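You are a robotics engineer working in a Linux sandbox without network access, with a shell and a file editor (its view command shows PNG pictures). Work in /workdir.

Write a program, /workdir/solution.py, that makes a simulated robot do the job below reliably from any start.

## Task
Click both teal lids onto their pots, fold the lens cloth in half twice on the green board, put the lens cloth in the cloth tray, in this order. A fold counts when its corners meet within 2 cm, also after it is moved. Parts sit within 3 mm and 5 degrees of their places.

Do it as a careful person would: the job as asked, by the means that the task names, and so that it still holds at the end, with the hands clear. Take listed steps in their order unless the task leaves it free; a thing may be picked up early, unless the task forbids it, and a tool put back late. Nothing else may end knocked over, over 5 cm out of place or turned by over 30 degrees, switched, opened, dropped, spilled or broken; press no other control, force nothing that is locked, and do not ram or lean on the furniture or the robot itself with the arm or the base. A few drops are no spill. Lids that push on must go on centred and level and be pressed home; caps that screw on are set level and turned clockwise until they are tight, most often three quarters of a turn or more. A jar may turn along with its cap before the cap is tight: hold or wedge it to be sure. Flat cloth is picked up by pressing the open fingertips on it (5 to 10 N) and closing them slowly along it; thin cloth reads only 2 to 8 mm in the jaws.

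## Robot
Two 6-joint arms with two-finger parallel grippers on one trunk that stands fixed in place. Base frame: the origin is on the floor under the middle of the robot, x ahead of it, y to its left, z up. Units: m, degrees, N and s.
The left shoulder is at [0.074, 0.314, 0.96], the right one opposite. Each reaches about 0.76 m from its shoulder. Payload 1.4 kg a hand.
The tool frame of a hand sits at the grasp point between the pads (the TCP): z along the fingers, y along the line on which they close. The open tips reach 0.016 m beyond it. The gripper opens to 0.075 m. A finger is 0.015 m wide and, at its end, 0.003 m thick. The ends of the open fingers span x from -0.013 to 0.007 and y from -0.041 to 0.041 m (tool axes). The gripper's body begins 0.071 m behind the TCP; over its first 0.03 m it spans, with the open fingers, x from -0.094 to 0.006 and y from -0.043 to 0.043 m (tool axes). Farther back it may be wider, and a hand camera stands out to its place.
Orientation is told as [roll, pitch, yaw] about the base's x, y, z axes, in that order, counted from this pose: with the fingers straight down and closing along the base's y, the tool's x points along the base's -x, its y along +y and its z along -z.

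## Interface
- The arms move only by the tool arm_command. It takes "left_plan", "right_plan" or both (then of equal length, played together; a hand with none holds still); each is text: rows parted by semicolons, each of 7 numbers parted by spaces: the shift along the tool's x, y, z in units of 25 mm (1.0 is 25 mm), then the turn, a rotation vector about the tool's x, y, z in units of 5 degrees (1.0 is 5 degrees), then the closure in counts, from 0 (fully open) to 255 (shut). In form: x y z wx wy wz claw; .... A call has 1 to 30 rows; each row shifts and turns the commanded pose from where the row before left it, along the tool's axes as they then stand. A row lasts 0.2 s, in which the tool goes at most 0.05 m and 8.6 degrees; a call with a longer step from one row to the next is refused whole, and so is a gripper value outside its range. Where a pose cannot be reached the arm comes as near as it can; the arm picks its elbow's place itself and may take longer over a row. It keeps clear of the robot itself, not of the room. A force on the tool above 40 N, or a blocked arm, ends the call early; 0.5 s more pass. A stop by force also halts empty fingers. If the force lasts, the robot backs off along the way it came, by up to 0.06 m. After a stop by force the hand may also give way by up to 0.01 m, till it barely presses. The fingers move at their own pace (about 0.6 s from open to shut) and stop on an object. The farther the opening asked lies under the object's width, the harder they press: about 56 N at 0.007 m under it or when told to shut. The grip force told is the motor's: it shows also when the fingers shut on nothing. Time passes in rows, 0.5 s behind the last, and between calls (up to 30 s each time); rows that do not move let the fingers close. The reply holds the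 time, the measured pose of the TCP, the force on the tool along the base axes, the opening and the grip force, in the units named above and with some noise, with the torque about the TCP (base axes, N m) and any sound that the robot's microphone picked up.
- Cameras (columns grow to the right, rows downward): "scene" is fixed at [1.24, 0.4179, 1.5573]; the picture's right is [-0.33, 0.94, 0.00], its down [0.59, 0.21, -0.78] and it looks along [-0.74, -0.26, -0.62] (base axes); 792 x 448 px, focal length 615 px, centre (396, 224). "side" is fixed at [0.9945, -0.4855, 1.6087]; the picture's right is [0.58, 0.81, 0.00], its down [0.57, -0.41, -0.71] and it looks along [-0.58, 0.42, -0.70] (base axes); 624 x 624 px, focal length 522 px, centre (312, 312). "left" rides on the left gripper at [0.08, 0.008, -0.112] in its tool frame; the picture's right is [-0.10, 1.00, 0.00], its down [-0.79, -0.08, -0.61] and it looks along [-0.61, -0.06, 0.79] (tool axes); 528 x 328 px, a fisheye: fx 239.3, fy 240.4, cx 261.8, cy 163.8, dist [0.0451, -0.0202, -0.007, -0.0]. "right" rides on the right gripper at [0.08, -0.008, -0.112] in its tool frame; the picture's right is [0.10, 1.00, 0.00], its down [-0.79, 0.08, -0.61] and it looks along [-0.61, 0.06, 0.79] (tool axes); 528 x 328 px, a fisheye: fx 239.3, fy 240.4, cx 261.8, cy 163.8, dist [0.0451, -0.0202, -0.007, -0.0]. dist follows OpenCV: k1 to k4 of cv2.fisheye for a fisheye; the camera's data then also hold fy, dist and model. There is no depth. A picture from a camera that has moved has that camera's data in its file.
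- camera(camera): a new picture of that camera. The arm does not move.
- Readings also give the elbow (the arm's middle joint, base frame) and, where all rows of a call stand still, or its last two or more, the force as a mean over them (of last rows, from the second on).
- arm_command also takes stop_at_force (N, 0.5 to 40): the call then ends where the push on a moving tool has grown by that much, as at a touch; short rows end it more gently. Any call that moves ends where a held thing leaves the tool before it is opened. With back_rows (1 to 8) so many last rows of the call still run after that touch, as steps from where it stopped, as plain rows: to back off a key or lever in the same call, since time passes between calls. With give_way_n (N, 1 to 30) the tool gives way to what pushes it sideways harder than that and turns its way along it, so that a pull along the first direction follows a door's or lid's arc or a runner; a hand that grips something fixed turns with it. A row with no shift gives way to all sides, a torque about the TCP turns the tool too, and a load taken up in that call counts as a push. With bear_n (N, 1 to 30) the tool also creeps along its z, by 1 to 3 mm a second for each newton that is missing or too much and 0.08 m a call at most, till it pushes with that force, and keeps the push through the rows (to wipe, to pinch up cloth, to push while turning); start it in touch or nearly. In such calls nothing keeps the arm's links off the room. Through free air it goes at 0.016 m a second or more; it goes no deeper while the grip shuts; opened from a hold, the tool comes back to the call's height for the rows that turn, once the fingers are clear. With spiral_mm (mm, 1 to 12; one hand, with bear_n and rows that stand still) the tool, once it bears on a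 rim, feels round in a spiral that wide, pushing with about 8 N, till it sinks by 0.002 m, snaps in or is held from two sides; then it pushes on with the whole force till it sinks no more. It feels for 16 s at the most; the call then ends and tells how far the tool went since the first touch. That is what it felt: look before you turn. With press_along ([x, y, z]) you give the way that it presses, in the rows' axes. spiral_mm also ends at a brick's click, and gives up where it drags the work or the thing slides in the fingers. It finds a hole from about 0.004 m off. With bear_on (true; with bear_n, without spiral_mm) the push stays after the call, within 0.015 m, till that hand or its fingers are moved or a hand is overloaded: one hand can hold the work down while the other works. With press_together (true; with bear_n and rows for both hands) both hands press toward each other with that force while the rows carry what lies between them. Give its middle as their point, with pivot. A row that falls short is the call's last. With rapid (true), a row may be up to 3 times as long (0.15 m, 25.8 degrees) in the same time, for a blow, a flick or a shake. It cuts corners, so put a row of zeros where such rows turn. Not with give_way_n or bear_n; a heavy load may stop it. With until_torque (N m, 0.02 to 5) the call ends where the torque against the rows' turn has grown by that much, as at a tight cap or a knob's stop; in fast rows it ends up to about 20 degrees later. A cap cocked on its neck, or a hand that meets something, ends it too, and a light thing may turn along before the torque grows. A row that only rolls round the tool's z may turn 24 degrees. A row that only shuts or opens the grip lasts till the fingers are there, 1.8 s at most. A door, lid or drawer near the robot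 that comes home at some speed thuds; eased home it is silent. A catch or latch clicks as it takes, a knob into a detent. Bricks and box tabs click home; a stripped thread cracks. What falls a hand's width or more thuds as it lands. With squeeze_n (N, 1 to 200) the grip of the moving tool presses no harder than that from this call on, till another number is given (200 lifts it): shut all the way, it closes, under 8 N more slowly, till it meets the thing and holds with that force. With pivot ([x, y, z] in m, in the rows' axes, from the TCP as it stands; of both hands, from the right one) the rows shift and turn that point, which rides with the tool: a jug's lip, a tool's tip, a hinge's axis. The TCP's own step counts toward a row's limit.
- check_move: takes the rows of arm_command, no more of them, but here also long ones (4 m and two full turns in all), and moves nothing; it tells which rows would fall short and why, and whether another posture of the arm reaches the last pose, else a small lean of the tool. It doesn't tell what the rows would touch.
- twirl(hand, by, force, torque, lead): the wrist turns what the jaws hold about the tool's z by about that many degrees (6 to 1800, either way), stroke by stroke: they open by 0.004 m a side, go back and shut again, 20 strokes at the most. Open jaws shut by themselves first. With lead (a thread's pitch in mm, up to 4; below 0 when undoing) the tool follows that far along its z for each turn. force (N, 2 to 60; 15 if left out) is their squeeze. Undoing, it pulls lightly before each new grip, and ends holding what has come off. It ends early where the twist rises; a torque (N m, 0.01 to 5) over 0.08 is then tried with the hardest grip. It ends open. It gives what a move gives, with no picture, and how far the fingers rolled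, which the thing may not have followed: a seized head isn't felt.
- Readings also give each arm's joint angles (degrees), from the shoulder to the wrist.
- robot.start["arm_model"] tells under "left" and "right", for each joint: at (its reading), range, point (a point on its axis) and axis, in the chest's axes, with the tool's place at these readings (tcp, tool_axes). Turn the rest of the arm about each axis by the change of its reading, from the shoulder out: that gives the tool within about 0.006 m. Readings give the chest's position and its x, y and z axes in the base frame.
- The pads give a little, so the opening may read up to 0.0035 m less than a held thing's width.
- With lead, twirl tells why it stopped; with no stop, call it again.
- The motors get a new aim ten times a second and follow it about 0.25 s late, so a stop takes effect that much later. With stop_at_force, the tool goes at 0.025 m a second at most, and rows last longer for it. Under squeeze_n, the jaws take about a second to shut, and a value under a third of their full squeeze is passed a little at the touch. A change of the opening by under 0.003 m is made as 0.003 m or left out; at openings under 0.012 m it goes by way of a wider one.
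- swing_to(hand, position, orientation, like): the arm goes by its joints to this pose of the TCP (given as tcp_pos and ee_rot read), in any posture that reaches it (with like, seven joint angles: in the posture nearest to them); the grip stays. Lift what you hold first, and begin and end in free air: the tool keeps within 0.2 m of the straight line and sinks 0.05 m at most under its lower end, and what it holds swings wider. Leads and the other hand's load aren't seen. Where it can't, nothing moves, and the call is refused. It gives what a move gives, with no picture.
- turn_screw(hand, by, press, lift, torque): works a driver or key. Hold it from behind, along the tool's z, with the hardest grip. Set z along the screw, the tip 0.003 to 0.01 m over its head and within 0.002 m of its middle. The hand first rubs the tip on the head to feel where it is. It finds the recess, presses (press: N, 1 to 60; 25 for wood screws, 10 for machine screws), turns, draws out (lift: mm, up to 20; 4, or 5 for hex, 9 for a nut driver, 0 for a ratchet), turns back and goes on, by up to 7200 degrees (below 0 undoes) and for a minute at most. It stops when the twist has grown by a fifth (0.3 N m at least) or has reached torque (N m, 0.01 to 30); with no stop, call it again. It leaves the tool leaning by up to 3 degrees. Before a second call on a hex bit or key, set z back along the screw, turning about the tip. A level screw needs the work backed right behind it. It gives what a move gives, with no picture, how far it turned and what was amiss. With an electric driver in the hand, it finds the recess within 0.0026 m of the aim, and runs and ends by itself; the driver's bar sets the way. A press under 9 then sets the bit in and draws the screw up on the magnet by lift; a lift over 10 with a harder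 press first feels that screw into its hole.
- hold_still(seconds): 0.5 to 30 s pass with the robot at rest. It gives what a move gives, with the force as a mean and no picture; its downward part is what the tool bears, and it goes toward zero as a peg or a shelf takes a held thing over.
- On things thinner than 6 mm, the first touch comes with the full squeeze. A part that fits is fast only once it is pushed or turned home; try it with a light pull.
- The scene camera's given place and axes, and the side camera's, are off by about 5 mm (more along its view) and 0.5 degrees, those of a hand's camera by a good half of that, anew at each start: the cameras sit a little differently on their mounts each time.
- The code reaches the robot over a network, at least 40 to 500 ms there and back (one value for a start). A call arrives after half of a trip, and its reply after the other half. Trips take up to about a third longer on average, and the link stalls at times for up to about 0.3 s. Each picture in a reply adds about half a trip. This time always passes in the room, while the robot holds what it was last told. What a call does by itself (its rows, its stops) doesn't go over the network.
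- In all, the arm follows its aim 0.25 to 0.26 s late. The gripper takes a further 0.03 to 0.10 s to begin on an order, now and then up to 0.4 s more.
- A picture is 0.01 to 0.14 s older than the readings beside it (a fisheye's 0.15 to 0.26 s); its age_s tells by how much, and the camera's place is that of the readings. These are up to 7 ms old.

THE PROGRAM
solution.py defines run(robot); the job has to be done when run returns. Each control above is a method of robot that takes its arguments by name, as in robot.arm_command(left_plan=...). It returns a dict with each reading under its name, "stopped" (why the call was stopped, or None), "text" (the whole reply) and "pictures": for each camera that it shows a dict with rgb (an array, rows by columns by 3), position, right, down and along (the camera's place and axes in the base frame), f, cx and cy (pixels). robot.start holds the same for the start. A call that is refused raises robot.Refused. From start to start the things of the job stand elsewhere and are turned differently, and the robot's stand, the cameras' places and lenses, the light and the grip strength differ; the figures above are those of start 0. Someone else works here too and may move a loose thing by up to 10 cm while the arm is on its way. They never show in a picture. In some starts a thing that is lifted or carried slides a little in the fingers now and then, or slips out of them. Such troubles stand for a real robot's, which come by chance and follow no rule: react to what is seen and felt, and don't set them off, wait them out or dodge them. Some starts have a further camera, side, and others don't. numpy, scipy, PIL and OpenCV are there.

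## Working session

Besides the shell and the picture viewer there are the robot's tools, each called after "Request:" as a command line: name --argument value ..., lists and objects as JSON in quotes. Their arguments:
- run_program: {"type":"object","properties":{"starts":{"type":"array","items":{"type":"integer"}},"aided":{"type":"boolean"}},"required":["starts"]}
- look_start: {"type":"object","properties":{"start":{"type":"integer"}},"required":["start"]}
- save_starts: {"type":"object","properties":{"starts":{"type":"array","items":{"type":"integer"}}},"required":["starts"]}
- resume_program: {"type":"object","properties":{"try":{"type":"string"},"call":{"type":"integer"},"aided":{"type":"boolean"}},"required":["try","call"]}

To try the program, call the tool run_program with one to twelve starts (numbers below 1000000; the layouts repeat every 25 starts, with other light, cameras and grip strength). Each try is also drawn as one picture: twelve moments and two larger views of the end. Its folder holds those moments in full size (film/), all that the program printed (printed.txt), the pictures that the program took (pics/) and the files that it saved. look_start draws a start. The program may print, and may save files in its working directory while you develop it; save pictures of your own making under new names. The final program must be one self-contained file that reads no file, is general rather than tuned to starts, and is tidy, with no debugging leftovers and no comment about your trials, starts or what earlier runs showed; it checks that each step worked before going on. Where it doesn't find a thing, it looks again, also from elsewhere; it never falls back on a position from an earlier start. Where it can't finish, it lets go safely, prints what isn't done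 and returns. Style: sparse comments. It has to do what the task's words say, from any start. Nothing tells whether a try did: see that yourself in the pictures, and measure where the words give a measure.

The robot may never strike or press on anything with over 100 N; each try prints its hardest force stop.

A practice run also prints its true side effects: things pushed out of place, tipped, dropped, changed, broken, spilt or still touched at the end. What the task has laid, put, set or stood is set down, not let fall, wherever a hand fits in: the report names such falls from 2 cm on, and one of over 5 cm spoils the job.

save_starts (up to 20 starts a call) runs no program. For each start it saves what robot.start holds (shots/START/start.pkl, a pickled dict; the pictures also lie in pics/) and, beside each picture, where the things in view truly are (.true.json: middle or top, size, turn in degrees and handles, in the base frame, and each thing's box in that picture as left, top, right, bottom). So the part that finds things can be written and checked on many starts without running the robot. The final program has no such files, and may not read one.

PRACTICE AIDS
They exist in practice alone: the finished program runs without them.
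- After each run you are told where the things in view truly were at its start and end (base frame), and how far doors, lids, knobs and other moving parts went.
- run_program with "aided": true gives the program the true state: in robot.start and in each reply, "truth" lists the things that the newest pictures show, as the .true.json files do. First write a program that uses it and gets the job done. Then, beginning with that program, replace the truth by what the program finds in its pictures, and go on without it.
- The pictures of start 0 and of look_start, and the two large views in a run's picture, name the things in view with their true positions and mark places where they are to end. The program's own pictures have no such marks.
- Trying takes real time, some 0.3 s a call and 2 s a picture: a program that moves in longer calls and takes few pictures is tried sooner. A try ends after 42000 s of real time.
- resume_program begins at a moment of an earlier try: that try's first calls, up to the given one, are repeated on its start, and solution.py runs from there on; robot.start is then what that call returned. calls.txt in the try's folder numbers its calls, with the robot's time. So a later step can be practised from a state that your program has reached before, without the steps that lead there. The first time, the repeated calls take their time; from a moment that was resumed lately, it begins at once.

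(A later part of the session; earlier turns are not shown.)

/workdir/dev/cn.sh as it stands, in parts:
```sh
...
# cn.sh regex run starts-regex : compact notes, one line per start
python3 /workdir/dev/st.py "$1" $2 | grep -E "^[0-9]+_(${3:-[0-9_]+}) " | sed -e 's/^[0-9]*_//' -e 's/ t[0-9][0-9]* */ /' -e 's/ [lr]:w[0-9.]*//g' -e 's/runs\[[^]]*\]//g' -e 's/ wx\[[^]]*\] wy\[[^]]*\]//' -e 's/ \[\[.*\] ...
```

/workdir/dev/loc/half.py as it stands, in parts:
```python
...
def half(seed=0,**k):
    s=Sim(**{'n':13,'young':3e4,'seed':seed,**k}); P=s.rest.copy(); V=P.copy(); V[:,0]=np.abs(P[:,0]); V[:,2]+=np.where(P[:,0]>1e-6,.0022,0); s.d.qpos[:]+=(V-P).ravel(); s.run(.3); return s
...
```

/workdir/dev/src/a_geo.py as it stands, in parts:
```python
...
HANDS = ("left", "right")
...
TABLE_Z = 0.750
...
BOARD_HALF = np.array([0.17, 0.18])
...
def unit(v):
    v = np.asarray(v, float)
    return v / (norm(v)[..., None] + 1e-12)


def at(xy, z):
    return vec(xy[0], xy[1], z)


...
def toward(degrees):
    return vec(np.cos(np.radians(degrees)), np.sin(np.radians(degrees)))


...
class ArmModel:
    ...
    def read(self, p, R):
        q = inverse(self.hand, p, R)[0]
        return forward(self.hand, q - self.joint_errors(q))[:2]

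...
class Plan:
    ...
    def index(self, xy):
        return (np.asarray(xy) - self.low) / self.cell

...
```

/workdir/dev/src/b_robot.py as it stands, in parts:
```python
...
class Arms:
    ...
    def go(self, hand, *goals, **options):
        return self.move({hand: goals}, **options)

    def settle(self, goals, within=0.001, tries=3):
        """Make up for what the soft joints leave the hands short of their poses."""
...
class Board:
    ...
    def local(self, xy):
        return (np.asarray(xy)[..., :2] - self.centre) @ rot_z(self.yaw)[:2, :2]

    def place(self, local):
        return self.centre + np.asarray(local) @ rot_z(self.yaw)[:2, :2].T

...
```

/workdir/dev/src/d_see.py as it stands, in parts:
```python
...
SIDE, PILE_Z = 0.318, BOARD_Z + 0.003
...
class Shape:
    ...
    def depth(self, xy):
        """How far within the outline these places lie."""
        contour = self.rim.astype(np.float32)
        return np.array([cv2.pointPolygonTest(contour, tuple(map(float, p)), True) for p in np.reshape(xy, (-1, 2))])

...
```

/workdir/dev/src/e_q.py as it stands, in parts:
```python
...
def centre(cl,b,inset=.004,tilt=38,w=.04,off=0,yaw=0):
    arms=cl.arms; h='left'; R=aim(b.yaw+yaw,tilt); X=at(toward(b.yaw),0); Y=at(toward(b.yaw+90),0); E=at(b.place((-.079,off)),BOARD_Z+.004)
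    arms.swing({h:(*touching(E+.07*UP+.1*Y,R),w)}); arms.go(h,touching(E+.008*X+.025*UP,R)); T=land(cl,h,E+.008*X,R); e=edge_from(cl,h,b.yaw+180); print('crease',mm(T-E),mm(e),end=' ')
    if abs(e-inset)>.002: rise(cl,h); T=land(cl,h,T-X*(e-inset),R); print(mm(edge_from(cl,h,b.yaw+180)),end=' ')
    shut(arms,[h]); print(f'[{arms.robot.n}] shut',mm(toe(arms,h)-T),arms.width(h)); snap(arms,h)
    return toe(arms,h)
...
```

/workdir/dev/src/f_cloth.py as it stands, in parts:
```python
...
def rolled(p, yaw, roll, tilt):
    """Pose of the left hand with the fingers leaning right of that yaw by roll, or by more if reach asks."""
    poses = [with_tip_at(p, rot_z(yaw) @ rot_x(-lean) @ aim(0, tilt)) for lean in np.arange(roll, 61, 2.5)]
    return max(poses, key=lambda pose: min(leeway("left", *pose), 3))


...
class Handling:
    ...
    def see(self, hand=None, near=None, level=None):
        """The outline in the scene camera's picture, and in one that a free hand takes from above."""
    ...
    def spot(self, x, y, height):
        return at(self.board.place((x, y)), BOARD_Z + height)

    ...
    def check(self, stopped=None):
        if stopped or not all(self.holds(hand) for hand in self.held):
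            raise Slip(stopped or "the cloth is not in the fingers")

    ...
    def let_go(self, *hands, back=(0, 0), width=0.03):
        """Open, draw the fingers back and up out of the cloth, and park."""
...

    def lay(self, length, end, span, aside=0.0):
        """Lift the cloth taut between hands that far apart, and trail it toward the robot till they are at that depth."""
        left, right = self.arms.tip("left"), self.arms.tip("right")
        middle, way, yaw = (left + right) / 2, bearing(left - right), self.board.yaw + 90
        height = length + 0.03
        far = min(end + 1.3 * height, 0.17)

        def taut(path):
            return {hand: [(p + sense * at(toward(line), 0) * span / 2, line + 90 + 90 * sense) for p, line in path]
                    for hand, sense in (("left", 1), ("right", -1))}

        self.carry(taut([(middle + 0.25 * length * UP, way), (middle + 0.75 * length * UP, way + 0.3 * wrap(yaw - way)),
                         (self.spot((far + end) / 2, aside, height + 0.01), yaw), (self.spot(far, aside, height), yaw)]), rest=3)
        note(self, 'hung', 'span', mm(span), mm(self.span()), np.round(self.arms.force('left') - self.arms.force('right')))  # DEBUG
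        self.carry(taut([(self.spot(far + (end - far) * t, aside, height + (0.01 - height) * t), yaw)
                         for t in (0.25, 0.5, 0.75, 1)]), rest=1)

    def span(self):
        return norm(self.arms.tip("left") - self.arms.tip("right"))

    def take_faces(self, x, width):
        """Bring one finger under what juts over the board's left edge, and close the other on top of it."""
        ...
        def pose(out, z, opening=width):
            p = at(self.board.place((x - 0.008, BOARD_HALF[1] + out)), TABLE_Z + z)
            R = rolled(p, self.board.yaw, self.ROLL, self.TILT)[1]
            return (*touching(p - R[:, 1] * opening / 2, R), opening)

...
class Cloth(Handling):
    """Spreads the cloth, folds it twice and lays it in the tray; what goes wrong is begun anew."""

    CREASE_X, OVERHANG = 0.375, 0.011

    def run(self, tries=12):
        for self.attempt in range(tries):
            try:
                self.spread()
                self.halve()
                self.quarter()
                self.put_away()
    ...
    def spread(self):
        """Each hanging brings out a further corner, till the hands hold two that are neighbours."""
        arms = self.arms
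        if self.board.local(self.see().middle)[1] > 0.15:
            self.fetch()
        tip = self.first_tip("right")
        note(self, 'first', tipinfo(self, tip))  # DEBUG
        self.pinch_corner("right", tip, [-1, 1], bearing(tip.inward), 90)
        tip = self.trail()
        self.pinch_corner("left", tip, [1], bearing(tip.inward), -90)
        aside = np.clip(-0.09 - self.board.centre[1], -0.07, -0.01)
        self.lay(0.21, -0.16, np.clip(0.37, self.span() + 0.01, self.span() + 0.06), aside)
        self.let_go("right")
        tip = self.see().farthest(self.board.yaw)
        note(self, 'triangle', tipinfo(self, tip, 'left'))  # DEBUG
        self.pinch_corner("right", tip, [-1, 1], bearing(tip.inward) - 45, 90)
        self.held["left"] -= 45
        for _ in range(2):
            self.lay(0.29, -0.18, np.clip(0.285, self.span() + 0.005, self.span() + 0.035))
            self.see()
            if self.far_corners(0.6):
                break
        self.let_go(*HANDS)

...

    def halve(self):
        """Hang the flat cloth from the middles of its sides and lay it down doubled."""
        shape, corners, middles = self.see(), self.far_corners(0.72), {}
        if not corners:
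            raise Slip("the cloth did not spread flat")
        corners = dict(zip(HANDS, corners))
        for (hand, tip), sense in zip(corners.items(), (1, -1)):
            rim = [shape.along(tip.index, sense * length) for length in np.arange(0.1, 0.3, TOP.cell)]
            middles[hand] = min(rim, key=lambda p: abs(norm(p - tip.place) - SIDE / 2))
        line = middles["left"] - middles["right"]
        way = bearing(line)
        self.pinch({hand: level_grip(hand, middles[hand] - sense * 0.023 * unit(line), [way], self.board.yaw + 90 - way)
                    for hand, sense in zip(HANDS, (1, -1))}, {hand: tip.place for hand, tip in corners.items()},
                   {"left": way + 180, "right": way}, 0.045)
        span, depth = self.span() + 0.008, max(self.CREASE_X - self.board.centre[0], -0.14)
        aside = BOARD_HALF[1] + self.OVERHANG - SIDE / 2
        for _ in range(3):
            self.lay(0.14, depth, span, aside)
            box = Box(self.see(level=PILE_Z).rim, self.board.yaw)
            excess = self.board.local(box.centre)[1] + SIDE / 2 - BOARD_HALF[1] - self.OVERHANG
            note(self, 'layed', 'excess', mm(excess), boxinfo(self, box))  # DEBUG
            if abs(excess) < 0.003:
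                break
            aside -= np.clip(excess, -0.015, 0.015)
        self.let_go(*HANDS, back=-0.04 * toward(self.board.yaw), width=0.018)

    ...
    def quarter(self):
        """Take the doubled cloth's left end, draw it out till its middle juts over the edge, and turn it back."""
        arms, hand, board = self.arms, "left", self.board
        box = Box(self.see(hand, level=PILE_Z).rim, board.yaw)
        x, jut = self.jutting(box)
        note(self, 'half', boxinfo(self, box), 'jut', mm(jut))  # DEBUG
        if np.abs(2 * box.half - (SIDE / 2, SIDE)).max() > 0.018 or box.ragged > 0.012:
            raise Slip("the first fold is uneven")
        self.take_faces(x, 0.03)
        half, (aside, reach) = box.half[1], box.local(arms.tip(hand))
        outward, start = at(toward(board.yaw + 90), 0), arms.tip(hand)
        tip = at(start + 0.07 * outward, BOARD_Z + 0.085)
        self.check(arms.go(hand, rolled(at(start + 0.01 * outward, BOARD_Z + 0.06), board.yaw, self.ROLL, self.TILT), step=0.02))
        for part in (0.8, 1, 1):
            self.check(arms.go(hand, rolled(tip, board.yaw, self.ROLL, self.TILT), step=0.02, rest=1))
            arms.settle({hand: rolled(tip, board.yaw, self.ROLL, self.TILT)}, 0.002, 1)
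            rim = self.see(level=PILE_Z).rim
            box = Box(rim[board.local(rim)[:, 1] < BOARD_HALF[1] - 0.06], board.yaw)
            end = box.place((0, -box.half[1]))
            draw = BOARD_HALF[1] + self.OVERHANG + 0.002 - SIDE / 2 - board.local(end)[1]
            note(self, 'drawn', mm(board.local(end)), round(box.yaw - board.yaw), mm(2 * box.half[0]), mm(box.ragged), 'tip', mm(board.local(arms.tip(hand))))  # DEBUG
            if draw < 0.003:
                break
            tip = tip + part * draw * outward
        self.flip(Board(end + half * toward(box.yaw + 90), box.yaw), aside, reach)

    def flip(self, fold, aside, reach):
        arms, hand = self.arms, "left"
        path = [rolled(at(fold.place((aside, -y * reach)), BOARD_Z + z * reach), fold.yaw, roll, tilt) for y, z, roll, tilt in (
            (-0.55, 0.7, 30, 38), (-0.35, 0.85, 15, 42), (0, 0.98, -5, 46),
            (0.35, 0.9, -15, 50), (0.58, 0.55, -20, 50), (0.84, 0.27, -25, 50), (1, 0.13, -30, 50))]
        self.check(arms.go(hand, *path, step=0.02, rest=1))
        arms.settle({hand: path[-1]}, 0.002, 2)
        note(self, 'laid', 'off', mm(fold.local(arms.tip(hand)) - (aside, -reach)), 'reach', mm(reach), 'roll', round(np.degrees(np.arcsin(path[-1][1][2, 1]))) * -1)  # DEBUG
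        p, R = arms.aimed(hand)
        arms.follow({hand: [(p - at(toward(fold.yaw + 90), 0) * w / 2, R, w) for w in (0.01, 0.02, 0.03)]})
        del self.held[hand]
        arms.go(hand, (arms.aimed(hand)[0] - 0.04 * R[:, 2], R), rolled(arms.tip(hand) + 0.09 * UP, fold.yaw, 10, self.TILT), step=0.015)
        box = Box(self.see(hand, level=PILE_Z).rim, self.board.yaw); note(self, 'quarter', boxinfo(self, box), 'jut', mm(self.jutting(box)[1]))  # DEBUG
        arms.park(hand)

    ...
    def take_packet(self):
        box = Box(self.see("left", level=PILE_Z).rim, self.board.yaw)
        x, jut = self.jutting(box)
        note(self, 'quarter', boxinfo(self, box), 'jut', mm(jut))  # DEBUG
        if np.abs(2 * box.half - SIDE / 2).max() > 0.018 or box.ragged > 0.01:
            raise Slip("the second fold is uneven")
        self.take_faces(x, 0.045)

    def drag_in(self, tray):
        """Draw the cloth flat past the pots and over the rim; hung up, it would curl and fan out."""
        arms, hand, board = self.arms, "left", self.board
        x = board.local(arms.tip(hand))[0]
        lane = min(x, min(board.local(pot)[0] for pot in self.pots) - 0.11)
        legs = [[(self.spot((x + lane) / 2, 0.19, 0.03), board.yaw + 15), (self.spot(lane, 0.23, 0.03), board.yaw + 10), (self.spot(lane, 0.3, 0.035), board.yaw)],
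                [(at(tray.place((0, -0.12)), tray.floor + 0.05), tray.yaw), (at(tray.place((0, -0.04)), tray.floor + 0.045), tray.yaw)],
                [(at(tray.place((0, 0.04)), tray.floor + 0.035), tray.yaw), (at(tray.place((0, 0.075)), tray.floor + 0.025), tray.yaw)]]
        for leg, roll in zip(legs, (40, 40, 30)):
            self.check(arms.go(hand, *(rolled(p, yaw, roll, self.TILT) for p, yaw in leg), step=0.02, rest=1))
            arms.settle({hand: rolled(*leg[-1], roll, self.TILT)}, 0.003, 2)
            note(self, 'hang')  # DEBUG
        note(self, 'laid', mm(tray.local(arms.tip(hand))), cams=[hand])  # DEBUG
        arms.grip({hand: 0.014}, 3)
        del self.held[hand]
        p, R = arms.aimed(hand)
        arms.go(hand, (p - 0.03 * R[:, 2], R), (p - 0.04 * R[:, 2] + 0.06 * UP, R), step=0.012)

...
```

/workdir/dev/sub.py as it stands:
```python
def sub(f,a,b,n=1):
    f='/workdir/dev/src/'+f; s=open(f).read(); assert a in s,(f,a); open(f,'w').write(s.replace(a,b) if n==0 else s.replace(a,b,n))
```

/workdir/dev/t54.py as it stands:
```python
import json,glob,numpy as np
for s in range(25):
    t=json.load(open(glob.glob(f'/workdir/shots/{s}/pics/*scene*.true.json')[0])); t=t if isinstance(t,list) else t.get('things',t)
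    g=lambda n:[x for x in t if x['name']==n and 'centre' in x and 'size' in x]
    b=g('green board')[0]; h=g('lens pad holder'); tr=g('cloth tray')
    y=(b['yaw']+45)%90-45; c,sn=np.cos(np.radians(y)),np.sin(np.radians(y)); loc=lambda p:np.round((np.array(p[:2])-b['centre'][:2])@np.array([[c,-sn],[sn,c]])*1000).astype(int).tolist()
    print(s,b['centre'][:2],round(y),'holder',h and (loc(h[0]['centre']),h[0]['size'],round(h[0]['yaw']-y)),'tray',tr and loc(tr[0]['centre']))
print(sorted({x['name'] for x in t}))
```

```bash
cd /workdir/dev; cp src/f_cloth.py src/f_old8.py; python3 t54.py 2>&1 | head -30; for s in 3 4 13 21 24 1; do grep -h "flat" /workdir/runs/131_start$s/notes.txt | tail -1 | cut -c1-60; done; cat sub.py
```

```text
0 [0.494, -0.007] -2 holder ([50, 288], [0.14, 0.06, 0.048], -87) tray [-64, 586]
1 [0.519, -0.055] -2 holder ([42, 264], [0.14, 0.06, 0.048], -172) tray [-52, 506]
2 [0.541, 0.052] 1 holder ([35, 257], [0.14, 0.06, 0.048], 6) tray [-62, 514]
3 [0.461, -0.084] -1 holder ([31, 288], [0.14, 0.06, 0.048], -99) tray [-80, 561]
4 [0.468, -0.102] 6 holder ([74, 309], [0.14, 0.06, 0.048], 106) tray [-25, 558]
5 [0.454, -0.082] 5 holder ([52, 299], [0.14, 0.06, 0.048], -102) tray [12, 540]
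6 [0.501, -0.119] 1 holder ([68, 282], [0.14, 0.06, 0.048], -131) tray [-43, 510]
7 [0.566, -0.145] -3 holder ([9, 306], [0.14, 0.06, 0.048], -86) tray [-63, 553]
8 [0.514, -0.088] -2 holder ([24, 283], [0.14, 0.06, 0.048], -87) tray [-55, 530]
9 [0.524, -0.128] -1 holder ([18, 281], [0.14, 0.06, 0.048], -89) tray [-55, 559]
10 [0.5, 0.039] -3 holder ([18, 283], [0.14, 0.06, 0.048], -90) tray [-53, 503]
11 [0.504, -0.162] -3 holder ([53, 313], [0.14, 0.06, 0.048], 30) tray [-51, 518]
12 [0.511, -0.067] -7 holder ([4, 301], [0.14, 0.06, 0.048], -71) tray [-123, 500]
13 [0.518, -0.159] -4 holder ([28, 305], [0.14, 0.06, 0.048], -160) tray [-62, 555]
14 [0.469, -0.078] 4 holder ([57, 318], [0.14, 0.06, 0.048], -96) tray [14, 546]
15 [0.561, -0.125] 0 holder ([64, 300], [0.14, 0.06, 0.048], -124) tray [-41, 539]
16 [0.469, -0.115] 1 holder ([42, 287], [0.14, 0.06, 0.048], 56) tray [-47, 531]
17 [0.567, -0.198] -6 holder ([14, 343], [0.14, 0.06, 0.048], 12) tray [-86, 550]
18 [0.501, -0.021] -3 holder ([16, 277], [0.14, 0.06, 0.048], -85) tray [-38, 533]
19 [0.461, -0.132] -4 holder ([14, 308], [0.14, 0.06, 0.048], -91) tray [-85, 529]
20 [0.52, -0.065] -5 holder ([8, 305], [0.14, 0.06, 0.048], -85) tray [-102, 531]
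21 [0.546, -0.179] -3 holder ([31, 285], [0.14, 0.06, 0.048], -81) tray [-27, 515]
22 [0.494, -0.142] 1 holder ([80, 319], [0.14, 0.06, 0.048], 110) tray [-16, 550]
23 [0.446, -0.136] 0 holder ([47, 303], [0.14, 0.06, 0.048], -91) tray [-46, 520]
24 [0.526, -0.183] 0 holder ([44, 277], [0.14, 0.06, 0.048], 37) tray [-65, 531]
['cloth tray', 'green board', 'lens cloth', 'lens pad holder', 'memory chip', 'microchip', 'teal lid']
[137] t238 flat area 0.9 across 317 tip[82, 168] a96 runs[29
[160] t232 flat area 0.87 across 328 tip[63, 190] a95 runs[2
[167] t275 flat area 0.94 across 316 tip[99, 148] a89 runs[2
[218] t320 flat area 0.86 across 315 tip[67, 171] a88 runs[2
[134] t207 flat area 0.9 across 324 tip[106, 142] a86 runs[2
[169] t338 flat area 0.89 across 324 tip[80, 172] a96 runs[2
def sub(f,a,b,n=1):
    f='/workdir/dev/src/'+f; s=open(f).read(); assert a in s,(f,a); open(f,'w').write(s.replace(a,b) if n==0 else s.replace(a,b,n))
```

```bash
cd /workdir/dev; python3 - <<'E'
from sub import sub
F='f_cloth.py'
sub(F,'''    def lay(self, length, end, span, aside=0.0):
        """Lift the cloth taut between hands that far apart, and trail it toward the robot till they are at that depth."""''','''    def lay(self, length, far, end, span, aside=0.0):
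        """Lift the cloth taut between hands that far apart, and trail it over the board from one depth to another."""''')
sub(F,'''        far = min(end + 1.3 * height, 0.17)
''','')
sub(F,"self.lay(0.21, -0.16,","self.lay(0.21, 0.15, -0.16,")
sub(F,"self.lay(0.29, -0.18,","self.lay(0.29, 0.17, -0.18,")
sub(F,"span, depth = self.span() + 0.008, max(self.CREASE_X - self.board.centre[0], -0.14)","span, depth = self.span() + 0.008, max(self.NEAREST_X - self.board.centre[0], -0.17)")
sub(F,"self.lay(0.14, depth, span, aside)","self.lay(0.14, depth, depth + 0.185, span, aside)")
sub(F,"back=-0.04 * toward(self.board.yaw), width=0.018)","back=0.04 * toward(self.board.yaw), width=0.018)")
sub(F,"CREASE_X, OVERHANG = 0.375, 0.011","NEAREST_X, OVERHANG, INSET = 0.335, 0.011, 0.04")
sub(F,"        self.take_faces(x, 0.03)\n","        self.take_faces(x - box.half[0] + self.INSET, 0.03)\n")
sub(F,"p = at(self.board.place((x - 0.008, BOARD_HALF[1] + out)), TABLE_Z + z)","p = at(self.board.place((x, BOARD_HALF[1] + out)), TABLE_Z + z)")
sub(F,"self.take_faces(x, 0.045)","self.take_faces(x - 0.008, 0.045)")
E
grep -n "" /workdir/runs/131_start24/calls.txt | sed -n 132,142p | cut -c1-90; for s in 3 4 13 21 24; do grep -h "flat" /workdir/runs/131_start$s/notes.txt | tail -1 | cut -c1-10; done; ./x 'reheld(cl); cl.halve(); cl.quarter()' g_u.py
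```

```text
132:132 203.6 s arm_command
133:133 207.4 s arm_command
134:134 207.6 s camera
135:135 212.1 s arm_command
136:136 213.4 s hold_still
137:137 213.5 s camera
138:138 215.0 s hold_still
139:139 215.1 s camera
140:140 216.7 s arm_command
141:141 217.6 s arm_command
142:142 218.4 s arm_command
[137] t238
[160] t232
[167] t275
[218] t320
[134] t207
built
```

Request:
resume_program --try "131_start24" --call 134 --aided true

```text
start 24: the program ran to its end; ended at 320 s after 69 calls; force stops 0; side effects: none; picture: runs/136_start24/film.png
truly, at the start (base frame, m): lens pad holder middle [0.57, 0.094, 0.774], turned 37.0 degrees; teal lid middle [0.449, 0.153, 0.756], turned -80.0 degrees; teal lid middle [0.442, 0.064, 0.756], turned -69.0 degrees; lens cloth middle [0.465, -0.514, 0.769], its own corners [[0.581, -0.49, 0.755], [0.527, -0.573, 0.752], [0.473, -0.557, 0.779], [0.388, -0.417, 0.751]], 30% lying open; green board top [0.526, -0.183, 0.762], turned -90.0 degrees; cloth tray top [0.461, 0.348, 0.754], turned -83.0 degrees; cloth tray middle [0.461, 0.348, 0.76], turned -83.0 degrees; green board middle [0.526, -0.183, 0.756], turned -90.0 degrees; memory chip middle [0.654, 0.494, 0.757], turned -90.0 degrees; microchip middle [0.654, 0.546, 0.757], turned -90.0 degrees
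truly, at the end (base frame, m): lens pad holder middle [0.568, 0.095, 0.774], turned 37.0 degrees; teal lid middle [0.536, 0.07, 0.797], turned -85.0 degrees; teal lid middle [0.6, 0.119, 0.797], turned -54.0 degrees; lens cloth middle [0.401, -0.044, 0.776], its own corners [[0.408, 0.053, 0.751], [0.339, -0.033, 0.769], [0.359, -0.051, 0.764], [0.332, -0.155, 0.751]], 21% lying open; green board top [0.526, -0.184, 0.762], turned -90.0 degrees; cloth tray top [0.461, 0.348, 0.754], turned -83.0 degrees; cloth tray middle [0.461, 0.348, 0.76], turned -83.0 degrees; green board middle [0.526, -0.184, 0.756], turned -90.0 degrees; antistatic bag middle [0.38, -0.76, 0.761], turned -100.0 degrees
```

```bash
cd /workdir/dev; cut -c1-190 /workdir/runs/136_start24/notes.txt | sed 's/, /,/g'; W=.45 PX=330 python3 v.py crop 6 260 136_24:15-69
```

```text
[2] t208 flat area 0.9 across 324 tip[106,142] a86 runs[256,328] c0:3 tip[82,-182] a87 runs[330,286] c3:5 [[104,140],[-138,149],[-171,-141],[83,-176]] open 0.87 top 18
[14] t225    pinch l yaw -95 tilt 32.5 shift [0,-9] off [-1,-3,8] w 0.0018
[14] t225    pinch r yaw -95 tilt 0.0 shift [-3,2] off [1,1,3] w 0.0019
[16] t229 hung span 259 255 [-1. -0. -1.] [[-178,192],[-192,188],[-194,-114],[-162,-122]] open 0.11 top 180 l:w0.0018 r:w0.0019
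[18] t233 layed excess -64 box[94,174] at[-81,-32] yaw0 rag12 wx[83,96] wy[137,131] pairs [-11,-5,17] [2,-4,-10] span 313 open 0.46 top 26 l:w0.0018 r:w0.0019
[20] t237 hung span 259 256 [-0. -2. -0.] [[-176,203],[-190,201],[-192,-103],[-163,-109]] open 0.1 top 181 l:w0.0018 r:w0.0019
[22] t240 layed excess -49 box[94,178] at[-81,-17] yaw0 rag12 wx[83,96] wy[139,131] pairs [-9,-1,21] [3,-4,-9] span 311 open 0.45 top 26 l:w0.0018 r:w0.0019
[24] t244 hung span 259 257 [-1. -2.  0.] [[-173,219],[-187,216],[-192,-87],[-160,-93]] open 0.1 top 180 l:w0.0018 r:w0.0019
[26] t248 layed excess -27 box[93,183] at[-80,5] yaw-0 rag11 wx[84,96] wy[141,145] pairs [-13,-3,9] [5,-5,-10] span 311 open 0.46 top 26 l:w0.0018 r:w0.0019
[33] t268 half box[159,305] at[-47,66] yaw-1 rag4 wx[160,160] wy[317,303] jut 38 pairs [-15,-4,10] [3,-5,-10] span 311 open 0.49 top 14
[47] t288    faces z 6 [0,1,0] w 0.0019
[53] t293 drawn [-150,-39] -22 114 37 tip [-75,246] [[-109,225],[-109,266],[-172,42],[-113,-83]] open 0.36 top 89 l:w0.0019
[55] t295 drawn [-170,2] -23 72 14 tip [-76,302] [[-110,224],[-111,321],[-171,103],[-198,-8]] open 0.33 top 91 l:w0.0019
[58] t297 drawn [-205,42] -49 63 11 tip [-77,335] [[-118,236],[-111,355],[-165,134],[-193,20]] open 0.32 top 90 l:w0.0019
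[62] t305 laid off [0,0] reach 109 roll -30 GAP 221 rel[[44,101],[-14,10],[-2,-3],[-27,-108]] open 0.2 top 64 l:w0.0019
[68] t314 quarter box[106,189] at[-138,134] yaw-35 rag14 wx[106,93] wy[172,147] jut 31 GAP 221 rel[[48,100],[-21,13],[0,-5],[-27,-109]] open 0.21 top 59
```

View /workdir/dev/s1.png

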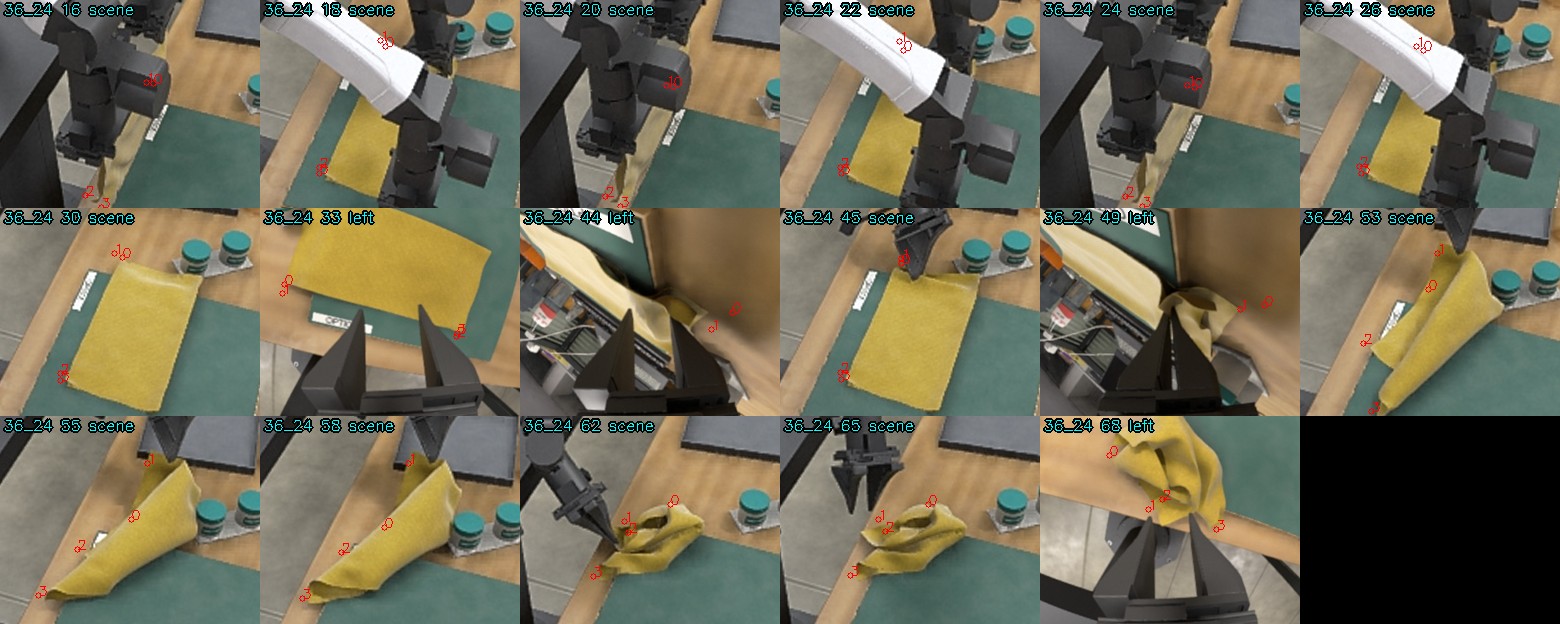

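```bash
cd /workdir/dev; python3 - <<'E'
from sub import sub
F='f_cloth.py'
s=open('src/f_cloth.py').read()
a=s.index("        for _ in range(3):\n            self.lay(0.14"); b=s.index("        self.let_go(*HANDS, back=0.04")
s=s[:a]+"        self.lay(0.14, depth, depth + 0.185, span, aside)\n"+s[b:]
open('src/f_cloth.py','w').write(s)
E
./x 'reheld(cl); cl.halve(); cl.quarter()' g_u.py
```

```text
built
```

Request:
resume_program --try "131_start24" --call 134 --aided true

```text
start 24: the program ran to its end; ended at 306 s after 61 calls; force stops 0; side effects: none; picture: runs/137_start24/film.png
truly, at the start (base frame, m): lens pad holder middle [0.57, 0.094, 0.774], turned 37.0 degrees; teal lid middle [0.449, 0.153, 0.756], turned -80.0 degrees; teal lid middle [0.442, 0.064, 0.756], turned -69.0 degrees; lens cloth middle [0.465, -0.514, 0.769], its own corners [[0.581, -0.49, 0.755], [0.527, -0.573, 0.752], [0.473, -0.557, 0.779], [0.388, -0.417, 0.751]], 30% lying open; green board top [0.526, -0.183, 0.762], turned -90.0 degrees; cloth tray top [0.461, 0.348, 0.754], turned -83.0 degrees; cloth tray middle [0.461, 0.348, 0.76], turned -83.0 degrees; green board middle [0.526, -0.183, 0.756], turned -90.0 degrees; memory chip middle [0.654, 0.494, 0.757], turned -90.0 degrees; microchip middle [0.654, 0.546, 0.757], turned -90.0 degrees
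truly, at the end (base frame, m): lens pad holder middle [0.568, 0.095, 0.774], turned 37.0 degrees; teal lid middle [0.536, 0.07, 0.797], turned -85.0 degrees; teal lid middle [0.6, 0.119, 0.797], turned -54.0 degrees; lens cloth middle [0.45, -0.08, 0.768], its own corners [[0.377, -0.143, 0.771], [0.369, -0.156, 0.77], [0.366, -0.154, 0.769], [0.39, -0.144, 0.763]], 27% lying open; green board top [0.526, -0.183, 0.762], turned -90.0 degrees; cloth tray top [0.461, 0.348, 0.754], turned -83.0 degrees; cloth tray middle [0.461, 0.348, 0.76], turned -83.0 degrees; green board middle [0.526, -0.183, 0.756], turned -90.0 degrees
```

```bash
cd /workdir/dev; cat > n.sh <<'E'
#!/bin/bash
# n.sh [regex]: compact notes of the newest run(s)
r=$(ls -d /workdir/runs/*_start* | sed 's/.*runs.//; s/_.*//' | sort -n | tail -1); for d in /workdir/runs/${2:-$r}_start*; do grep -E "${1:-.}" $d/notes.txt | sed -e 's/, /,/g' -e 's/runs\[[^]]*\]//g' -e 's/ wx\[[^]]*\] wy\[[^]]*\]//' -e 's/ t[0-9]* */ /' | cut -c1-${C:-170}; done
E
chmod +x n.sh; ./n.sh;  W=.45 PX=330 python3 v.py crop 6 260 137_24:18-69
```

```text
[2] flat area 0.9 across 324 tip[106,141] a86  c0:3 tip[81,-181] a88  c3:5 [[104,140],[-138,149],[-171,-141],[83,-176]] open 0.87 top 18
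[15] pinch l yaw -95 tilt 32.5 shift [0,-9] off [-2,-2,7] w 0.0018
[15] pinch r yaw -95 tilt 0.0 shift [-2,2] off [1,0,3] w 0.0019
[17] hung span 258 257 [-3.  1. -1.] [[-168,196],[-196,190],[-191,-114],[-163,-119]] open 0.11 top 181 l:w0.0018 r:w0.0019
[25] half box[158,316] at[-40,36] yaw-2 rag4 jut 14 pairs [0,-2,17] [3,-9,-10] span 313 open 0.5 top 17
[39] faces z 5 [0,-1,0] w 0.0019
[45] drawn [-69,-48] -5 157 2 tip [-66,243] [[-106,249],[-106,243],[-141,-25],[-127,-45]] open 0.44 top 104 l:w0.0019
[48] drawn [-77,20] -6 157 4 tip [-67,310] [[-108,316],[-108,310],[-148,46],[-135,26]] open 0.41 top 106 l:w0.0019
[50] drawn [-78,32] -7 157 4 tip [-65,322] [[-106,328],[-106,322],[-150,58],[-136,38]] open 0.4 top 106 l:w0.0019
[54] laid off [3,3] reach 136 roll -22 GAP 30 rel[[3,13],[-5,2],[-4,-2],[6,-13]] open 0.26 top 37 l:w0.0019
[60] quarter box[157,173] at[-73,104] yaw-6 rag6 jut 11 GAP 27 rel[[1,6],[-6,-7],[-9,-5],[14,5]] open 0.27 top 42
```

View /workdir/dev/s1.png

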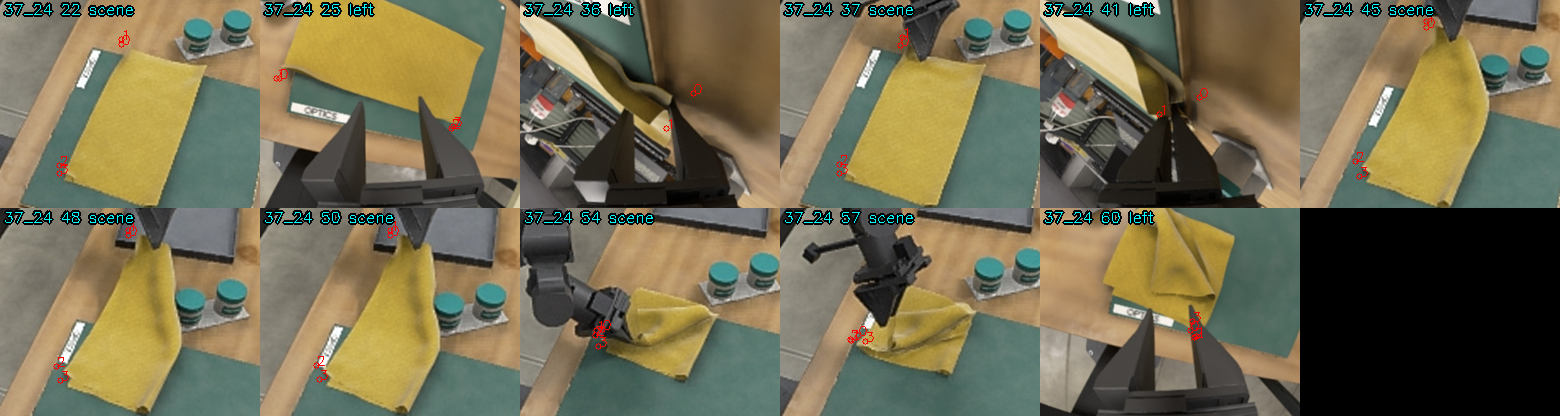

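```bash
cd /workdir/dev; cp src/f_old8.py src/f_cloth.py; python3 - <<'E'
from sub import sub
F='f_cloth.py'
sub(F,"CREASE_X, OVERHANG = 0.375, 0.011","NEAREST_X, OVERHANG = 0.335, 0.011")
sub(F,"span, depth = self.span() + 0.008, max(self.CREASE_X - self.board.centre[0], -0.14)","span, depth = self.span() + 0.008, max(self.NEAREST_X - self.board.centre[0], self.lane() - SIDE / 4 + 0.015, -0.175)")
sub(F,'''    def halve(self):''','''    def lane(self):
        """The depth at which the middle of the folded cloth passes in front of the pots' holder."""
        a, b = self.board.local(np.array(self.pots))
        return min((a + b)[0] / 2 - np.abs(unit(a - b)) @ (0.07, 0.03) - SIDE / 4 - 0.008, -0.075)

    def halve(self):''')
s=open('src/f_cloth.py').read()
a=s.index("        outward, start = at(toward(board.yaw + 90), 0), arms.tip(hand)"); b=s.index("            rim = self.see(level=PILE_Z).rim")
s=s[:a]+'''        outward, lane = at(toward(board.yaw + 90), 0), min(self.lane(), x) + aside
        tip = self.spot(lane, BOARD_HALF[1] + 0.09, 0.018)
        self.check(arms.go(hand, rolled(self.spot(lane, BOARD_HALF[1] + 0.005, 0.02), board.yaw, self.ROLL, self.TILT), step=0.012))
        for part in (0.9, 1, 1):
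            self.check(arms.go(hand, rolled(tip, board.yaw, self.ROLL, self.TILT), step=0.02, rest=1))
            arms.settle({hand: rolled(tip, board.yaw, self.ROLL, self.TILT)}, 0.002, 1)
'''+s[b:]
s=s.replace("            (-0.55, 0.7, 30, 38), (-0.35, 0.85, 15, 42),","            (-0.8, 0.35, 40, 36), (-0.55, 0.65, 30, 38), (-0.3, 0.85, 15, 42),")
s=s.replace("        lane = min(x, min(board.local(pot)[0] for pot in self.pots) - 0.11)\n","        lane = min(x, self.lane() - 0.008)\n")
open('src/f_cloth.py','w').write(s)
E
./x 'reheld(cl); cl.halve(); cl.quarter()' g_u.py
```

```text
built
```

Request:
resume_program --try "131_start24" --call 134 --aided true

```text
start 24: the program ran to its end; ended at 323 s after 69 calls; force stops 0; side effects: none; picture: runs/138_start24/film.png
truly, at the start (base frame, m): lens pad holder middle [0.57, 0.094, 0.774], turned 37.0 degrees; teal lid middle [0.449, 0.153, 0.756], turned -80.0 degrees; teal lid middle [0.442, 0.064, 0.756], turned -69.0 degrees; lens cloth middle [0.465, -0.514, 0.769], its own corners [[0.581, -0.49, 0.755], [0.527, -0.573, 0.752], [0.473, -0.557, 0.779], [0.388, -0.417, 0.751]], 30% lying open; green board top [0.526, -0.183, 0.762], turned -90.0 degrees; cloth tray top [0.461, 0.348, 0.754], turned -83.0 degrees; cloth tray middle [0.461, 0.348, 0.76], turned -83.0 degrees; green board middle [0.526, -0.183, 0.756], turned -90.0 degrees; memory chip middle [0.654, 0.494, 0.757], turned -90.0 degrees; microchip middle [0.654, 0.546, 0.757], turned -90.0 degrees
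truly, at the end (base frame, m): lens pad holder middle [0.568, 0.095, 0.774], turned 37.0 degrees; teal lid middle [0.536, 0.07, 0.797], turned -85.0 degrees; teal lid middle [0.6, 0.119, 0.797], turned -54.0 degrees; lens cloth middle [0.388, -0.08, 0.764], its own corners [[0.426, -0.173, 0.767], [0.452, -0.155, 0.773], [0.463, -0.142, 0.763], [0.448, -0.169, 0.763]], 27% lying open; green board top [0.526, -0.183, 0.762], turned -90.0 degrees; cloth tray top [0.461, 0.348, 0.754], turned -83.0 degrees; cloth tray middle [0.461, 0.348, 0.76], turned -83.0 degrees; green board middle [0.526, -0.183, 0.756], turned -90.0 degrees; antistatic bag middle [0.38, -0.76, 0.761], turned -100.0 degrees
```

```bash
cd /workdir/dev; ./n.sh;  W=.45 PX=330 python3 v.py crop 6 260 138_24:18-79
```

```text
[2] flat area 0.9 across 324 tip[106,141] a86  c0:3 tip[81,-181] a88  c3:5 [[104,140],[-138,149],[-171,-141],[83,-176]] open 0.87 top 18
[15] pinch l yaw -95 tilt 32.5 shift [0,-9] off [-1,0,8] w 0.0018
[15] pinch r yaw -95 tilt 0.0 shift [-2,2] off [1,-2,4] w 0.002
[17] hung span 257 253 [2. 0. 1.] [[48,193],[34,189],[36,-112],[68,-120]] open 0.12 top 183 l:w0.0018 r:w0.002
[19] layed excess 4 box[137,318] at[-91,36] yaw-2 rag30 pairs [-1,0,1] [1,-2,4] span 314 open 0.48 top 33 l:w0.0018 r:w0.002
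[21] hung span 257 257 [ 2. -0.  1.] [[48,181],[36,179],[58,-125],[78,-128]] open 0.12 top 184 l:w0.0018 r:w0.002
[23] layed excess 6 box[137,322] at[-88,38] yaw-2 rag30 pairs [0,0,-1] [0,-2,1] span 314 open 0.49 top 28 l:w0.0018 r:w0.002
[25] hung span 257 257 [2. 1. 1.] [[50,177],[37,175],[55,-133],[74,-134]] open 0.11 top 181 l:w0.0018 r:w0.002
[27] layed excess -1 box[138,324] at[-89,31] yaw-2 rag28 pairs [2,-1,-1] [1,-1,1] span 316 open 0.49 top 27 l:w0.0018 r:w0.002
[34] half box[157,321] at[-104,32] yaw-1 rag4 jut 13 pairs [5,-2,-1] [-2,-1,0] span 316 open 0.51 top 9
[47] faces z 4 [0,1,0] w 0.0019
[53] drawn [-124,-40] 2 150 2 tip [-137,270] [[-75,287],[-76,281],[-53,-33],[-50,-29]] open 0.49 top 27 l:w0.0019
[55] drawn [-134,26] 2 152 3 tip [-136,336] [[-74,350],[-76,345],[-63,29],[-60,34]] open 0.5 top 26 l:w0.0019
[58] drawn [-134,36] 3 152 3 tip [-139,346] [[-77,360],[-78,356],[-63,40],[-61,45]] open 0.51 top 26 l:w0.0019
[62] laid off [4,-2] reach 141 roll -12 GAP 36 rel[[-18,-13],[9,9],[3,2],[5,2]] open 0.27 top 29 l:w0.002
[68] quarter box[152,175] at[-137,109] yaw-2 rag6 jut 16 GAP 48 rel[[-21,-13],[5,5],[16,18],[1,-9]] open 0.27 top 20
```

View /workdir/dev/s1.png

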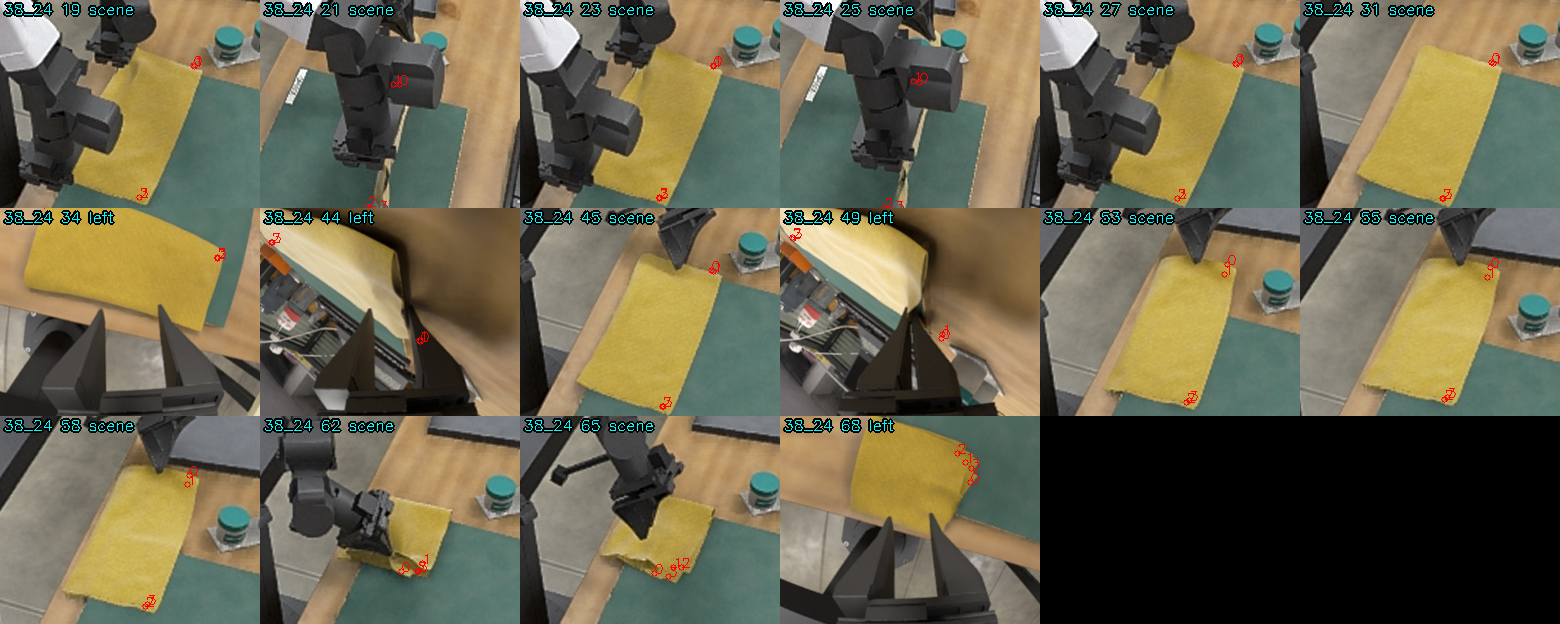

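```bash
cd /workdir/dev; grep -H "GAP" /workdir/runs/1[1-3][0-9]_start*/notes.txt | grep -E " (quarter|tray|laid) " | sed -e 's/.*runs.//; s/start//; s/.notes.txt:\[[0-9]*\] t[0-9]*//' -e 's/ box.*GAP/ /; s/ off.*GAP/ /; s/ \[.*GAP//; s/ open [0-9.]*//; s/ [lr]:w.*//' | awk '{k=$1" "$2; if(k!=p) print; p=k}' | awk '$3<60' | tail -42
```

```text
124_24 quarter  30 rel[[9,-13],[-1,4],[-6,5],[-3,4]] top 29
125_24 quarter  6 rel[[0,-3],[-2,2],[2,3],[1,-1]] top 32
125_24 quarter  13 rel[[4,-6],[2,3],[1,6],[-8,-4]] top 27
126_24 quarter  31 rel[[-14,7],[-14,-10],[14,2],[13,1]] top 17
127_24 quarter  6 rel[[-2,-1],[-2,-1],[3,2],[2,0]] top 12
128_24 tray  37 rel[[2,-25],[-2,6],[-3,11],[2,8]] top 14
129_24 tray  10 rel[[-1,-5],[-2,0],[1,5],[3,-1]] top 18
130_0 laid  22 rel[[9,3],[-9,-6],[0,-4],[0,7]] top 22
130_0 quarter  22 rel[[8,4],[-11,-5],[1,-5],[2,6]] top 18
130_12 laid  38 rel[[10,2],[10,9],[5,-10],[-26,-1]] top 21
130_12 quarter  38 rel[[10,3],[10,10],[6,-12],[-26,0]] top 17
130_12 laid 38 rel[[3,7],[13,12],[-6,-20],[-10,1]] top 35
130_12 tray  36 rel[[1,7],[8,14],[5,-22],[-14,0]] top 30
130_15 laid  30 rel[[1,9],[0,10],[-1,-10],[-1,-9]] top 31
130_15 quarter  29 rel[[-1,11],[-2,11],[1,-12],[2,-9]] top 19
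130_20 laid  25 rel[[4,-3],[1,1],[-3,-5],[-1,7]] top 25
130_20 quarter  16 rel[[3,-2],[0,1],[-3,-5],[0,6]] top 12
130_21 laid  36 rel[[3,7],[2,10],[-3,-18],[-3,1]] top 26
130_21 quarter  27 rel[[4,6],[2,8],[-4,-13],[-2,-1]] top 16
130_21 laid 41 rel[[1,17],[14,16],[-1,-20],[-14,-14]] top 39
130_21 tray  41 rel[[1,13],[4,16],[-1,-23],[-3,-6]] top 37
130_3 laid  13 rel[[4,-1],[2,5],[-2,-4],[-4,0]] top 23
130_3 quarter  11 rel[[2,-1],[1,5],[0,-5],[-3,1]] top 12
130_4 laid  21 rel[[0,0],[1,5],[1,-5],[-2,0]] top 30
130_4 quarter  12 rel[[-1,-1],[0,5],[0,-5],[1,1]] top 11
131_1 laid  26 rel[[-3,-4],[1,0],[9,7],[-8,-3]] top 45
131_1 quarter  23 rel[[-1,-8],[0,-4],[8,11],[-7,1]] top 42
131_13 laid  39 rel[[-4,5],[-1,5],[4,-7],[2,-3]] top 37
131_13 quarter  17 rel[[-3,-10],[3,5],[1,0],[0,5]] top 21
131_13 laid 11 rel[[-2,-6],[-2,5],[2,0],[1,1]] top 26
131_13 tray  12 rel[[-2,-6],[-2,6],[3,0],[1,1]] top 11
131_4 laid  26 rel[[5,0],[-4,16],[1,-6],[-1,-10]] top 21
131_4 quarter  24 rel[[5,-1],[-3,15],[0,-5],[-2,-9]] top 18
131_4 laid 17 rel[[5,-1],[-3,11],[-1,-4],[-1,-6]] top 26
131_4 tray  17 rel[[5,-1],[-3,11],[-1,-4],[-1,-6]] top 8
134_21 laid  41 rel[[-2,9],[1,9],[1,-9],[0,-9]] top 38
134_21 quarter  22 rel[[-2,-9],[0,4],[1,12],[1,-8]] top 14
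135_3 quarter  34 rel[[4,7],[-4,6],[5,5],[-6,-18]] top 25
137_24 laid  30 rel[[3,13],[-5,2],[-4,-2],[6,-13]] top 37
137_24 quarter  27 rel[[1,6],[-6,-7],[-9,-5],[14,5]] top 42
138_24 laid  36 rel[[-18,-13],[9,9],[3,2],[5,2]] top 29
138_24 quarter  48 rel[[-21,-13],[5,5],[16,18],[1,-9]] top 20
```

```bash
cd /workdir/dev; W=.26 PX=260 python3 v.py crop 3 520 138_24:62,65,68
```

```text
(no output)
```

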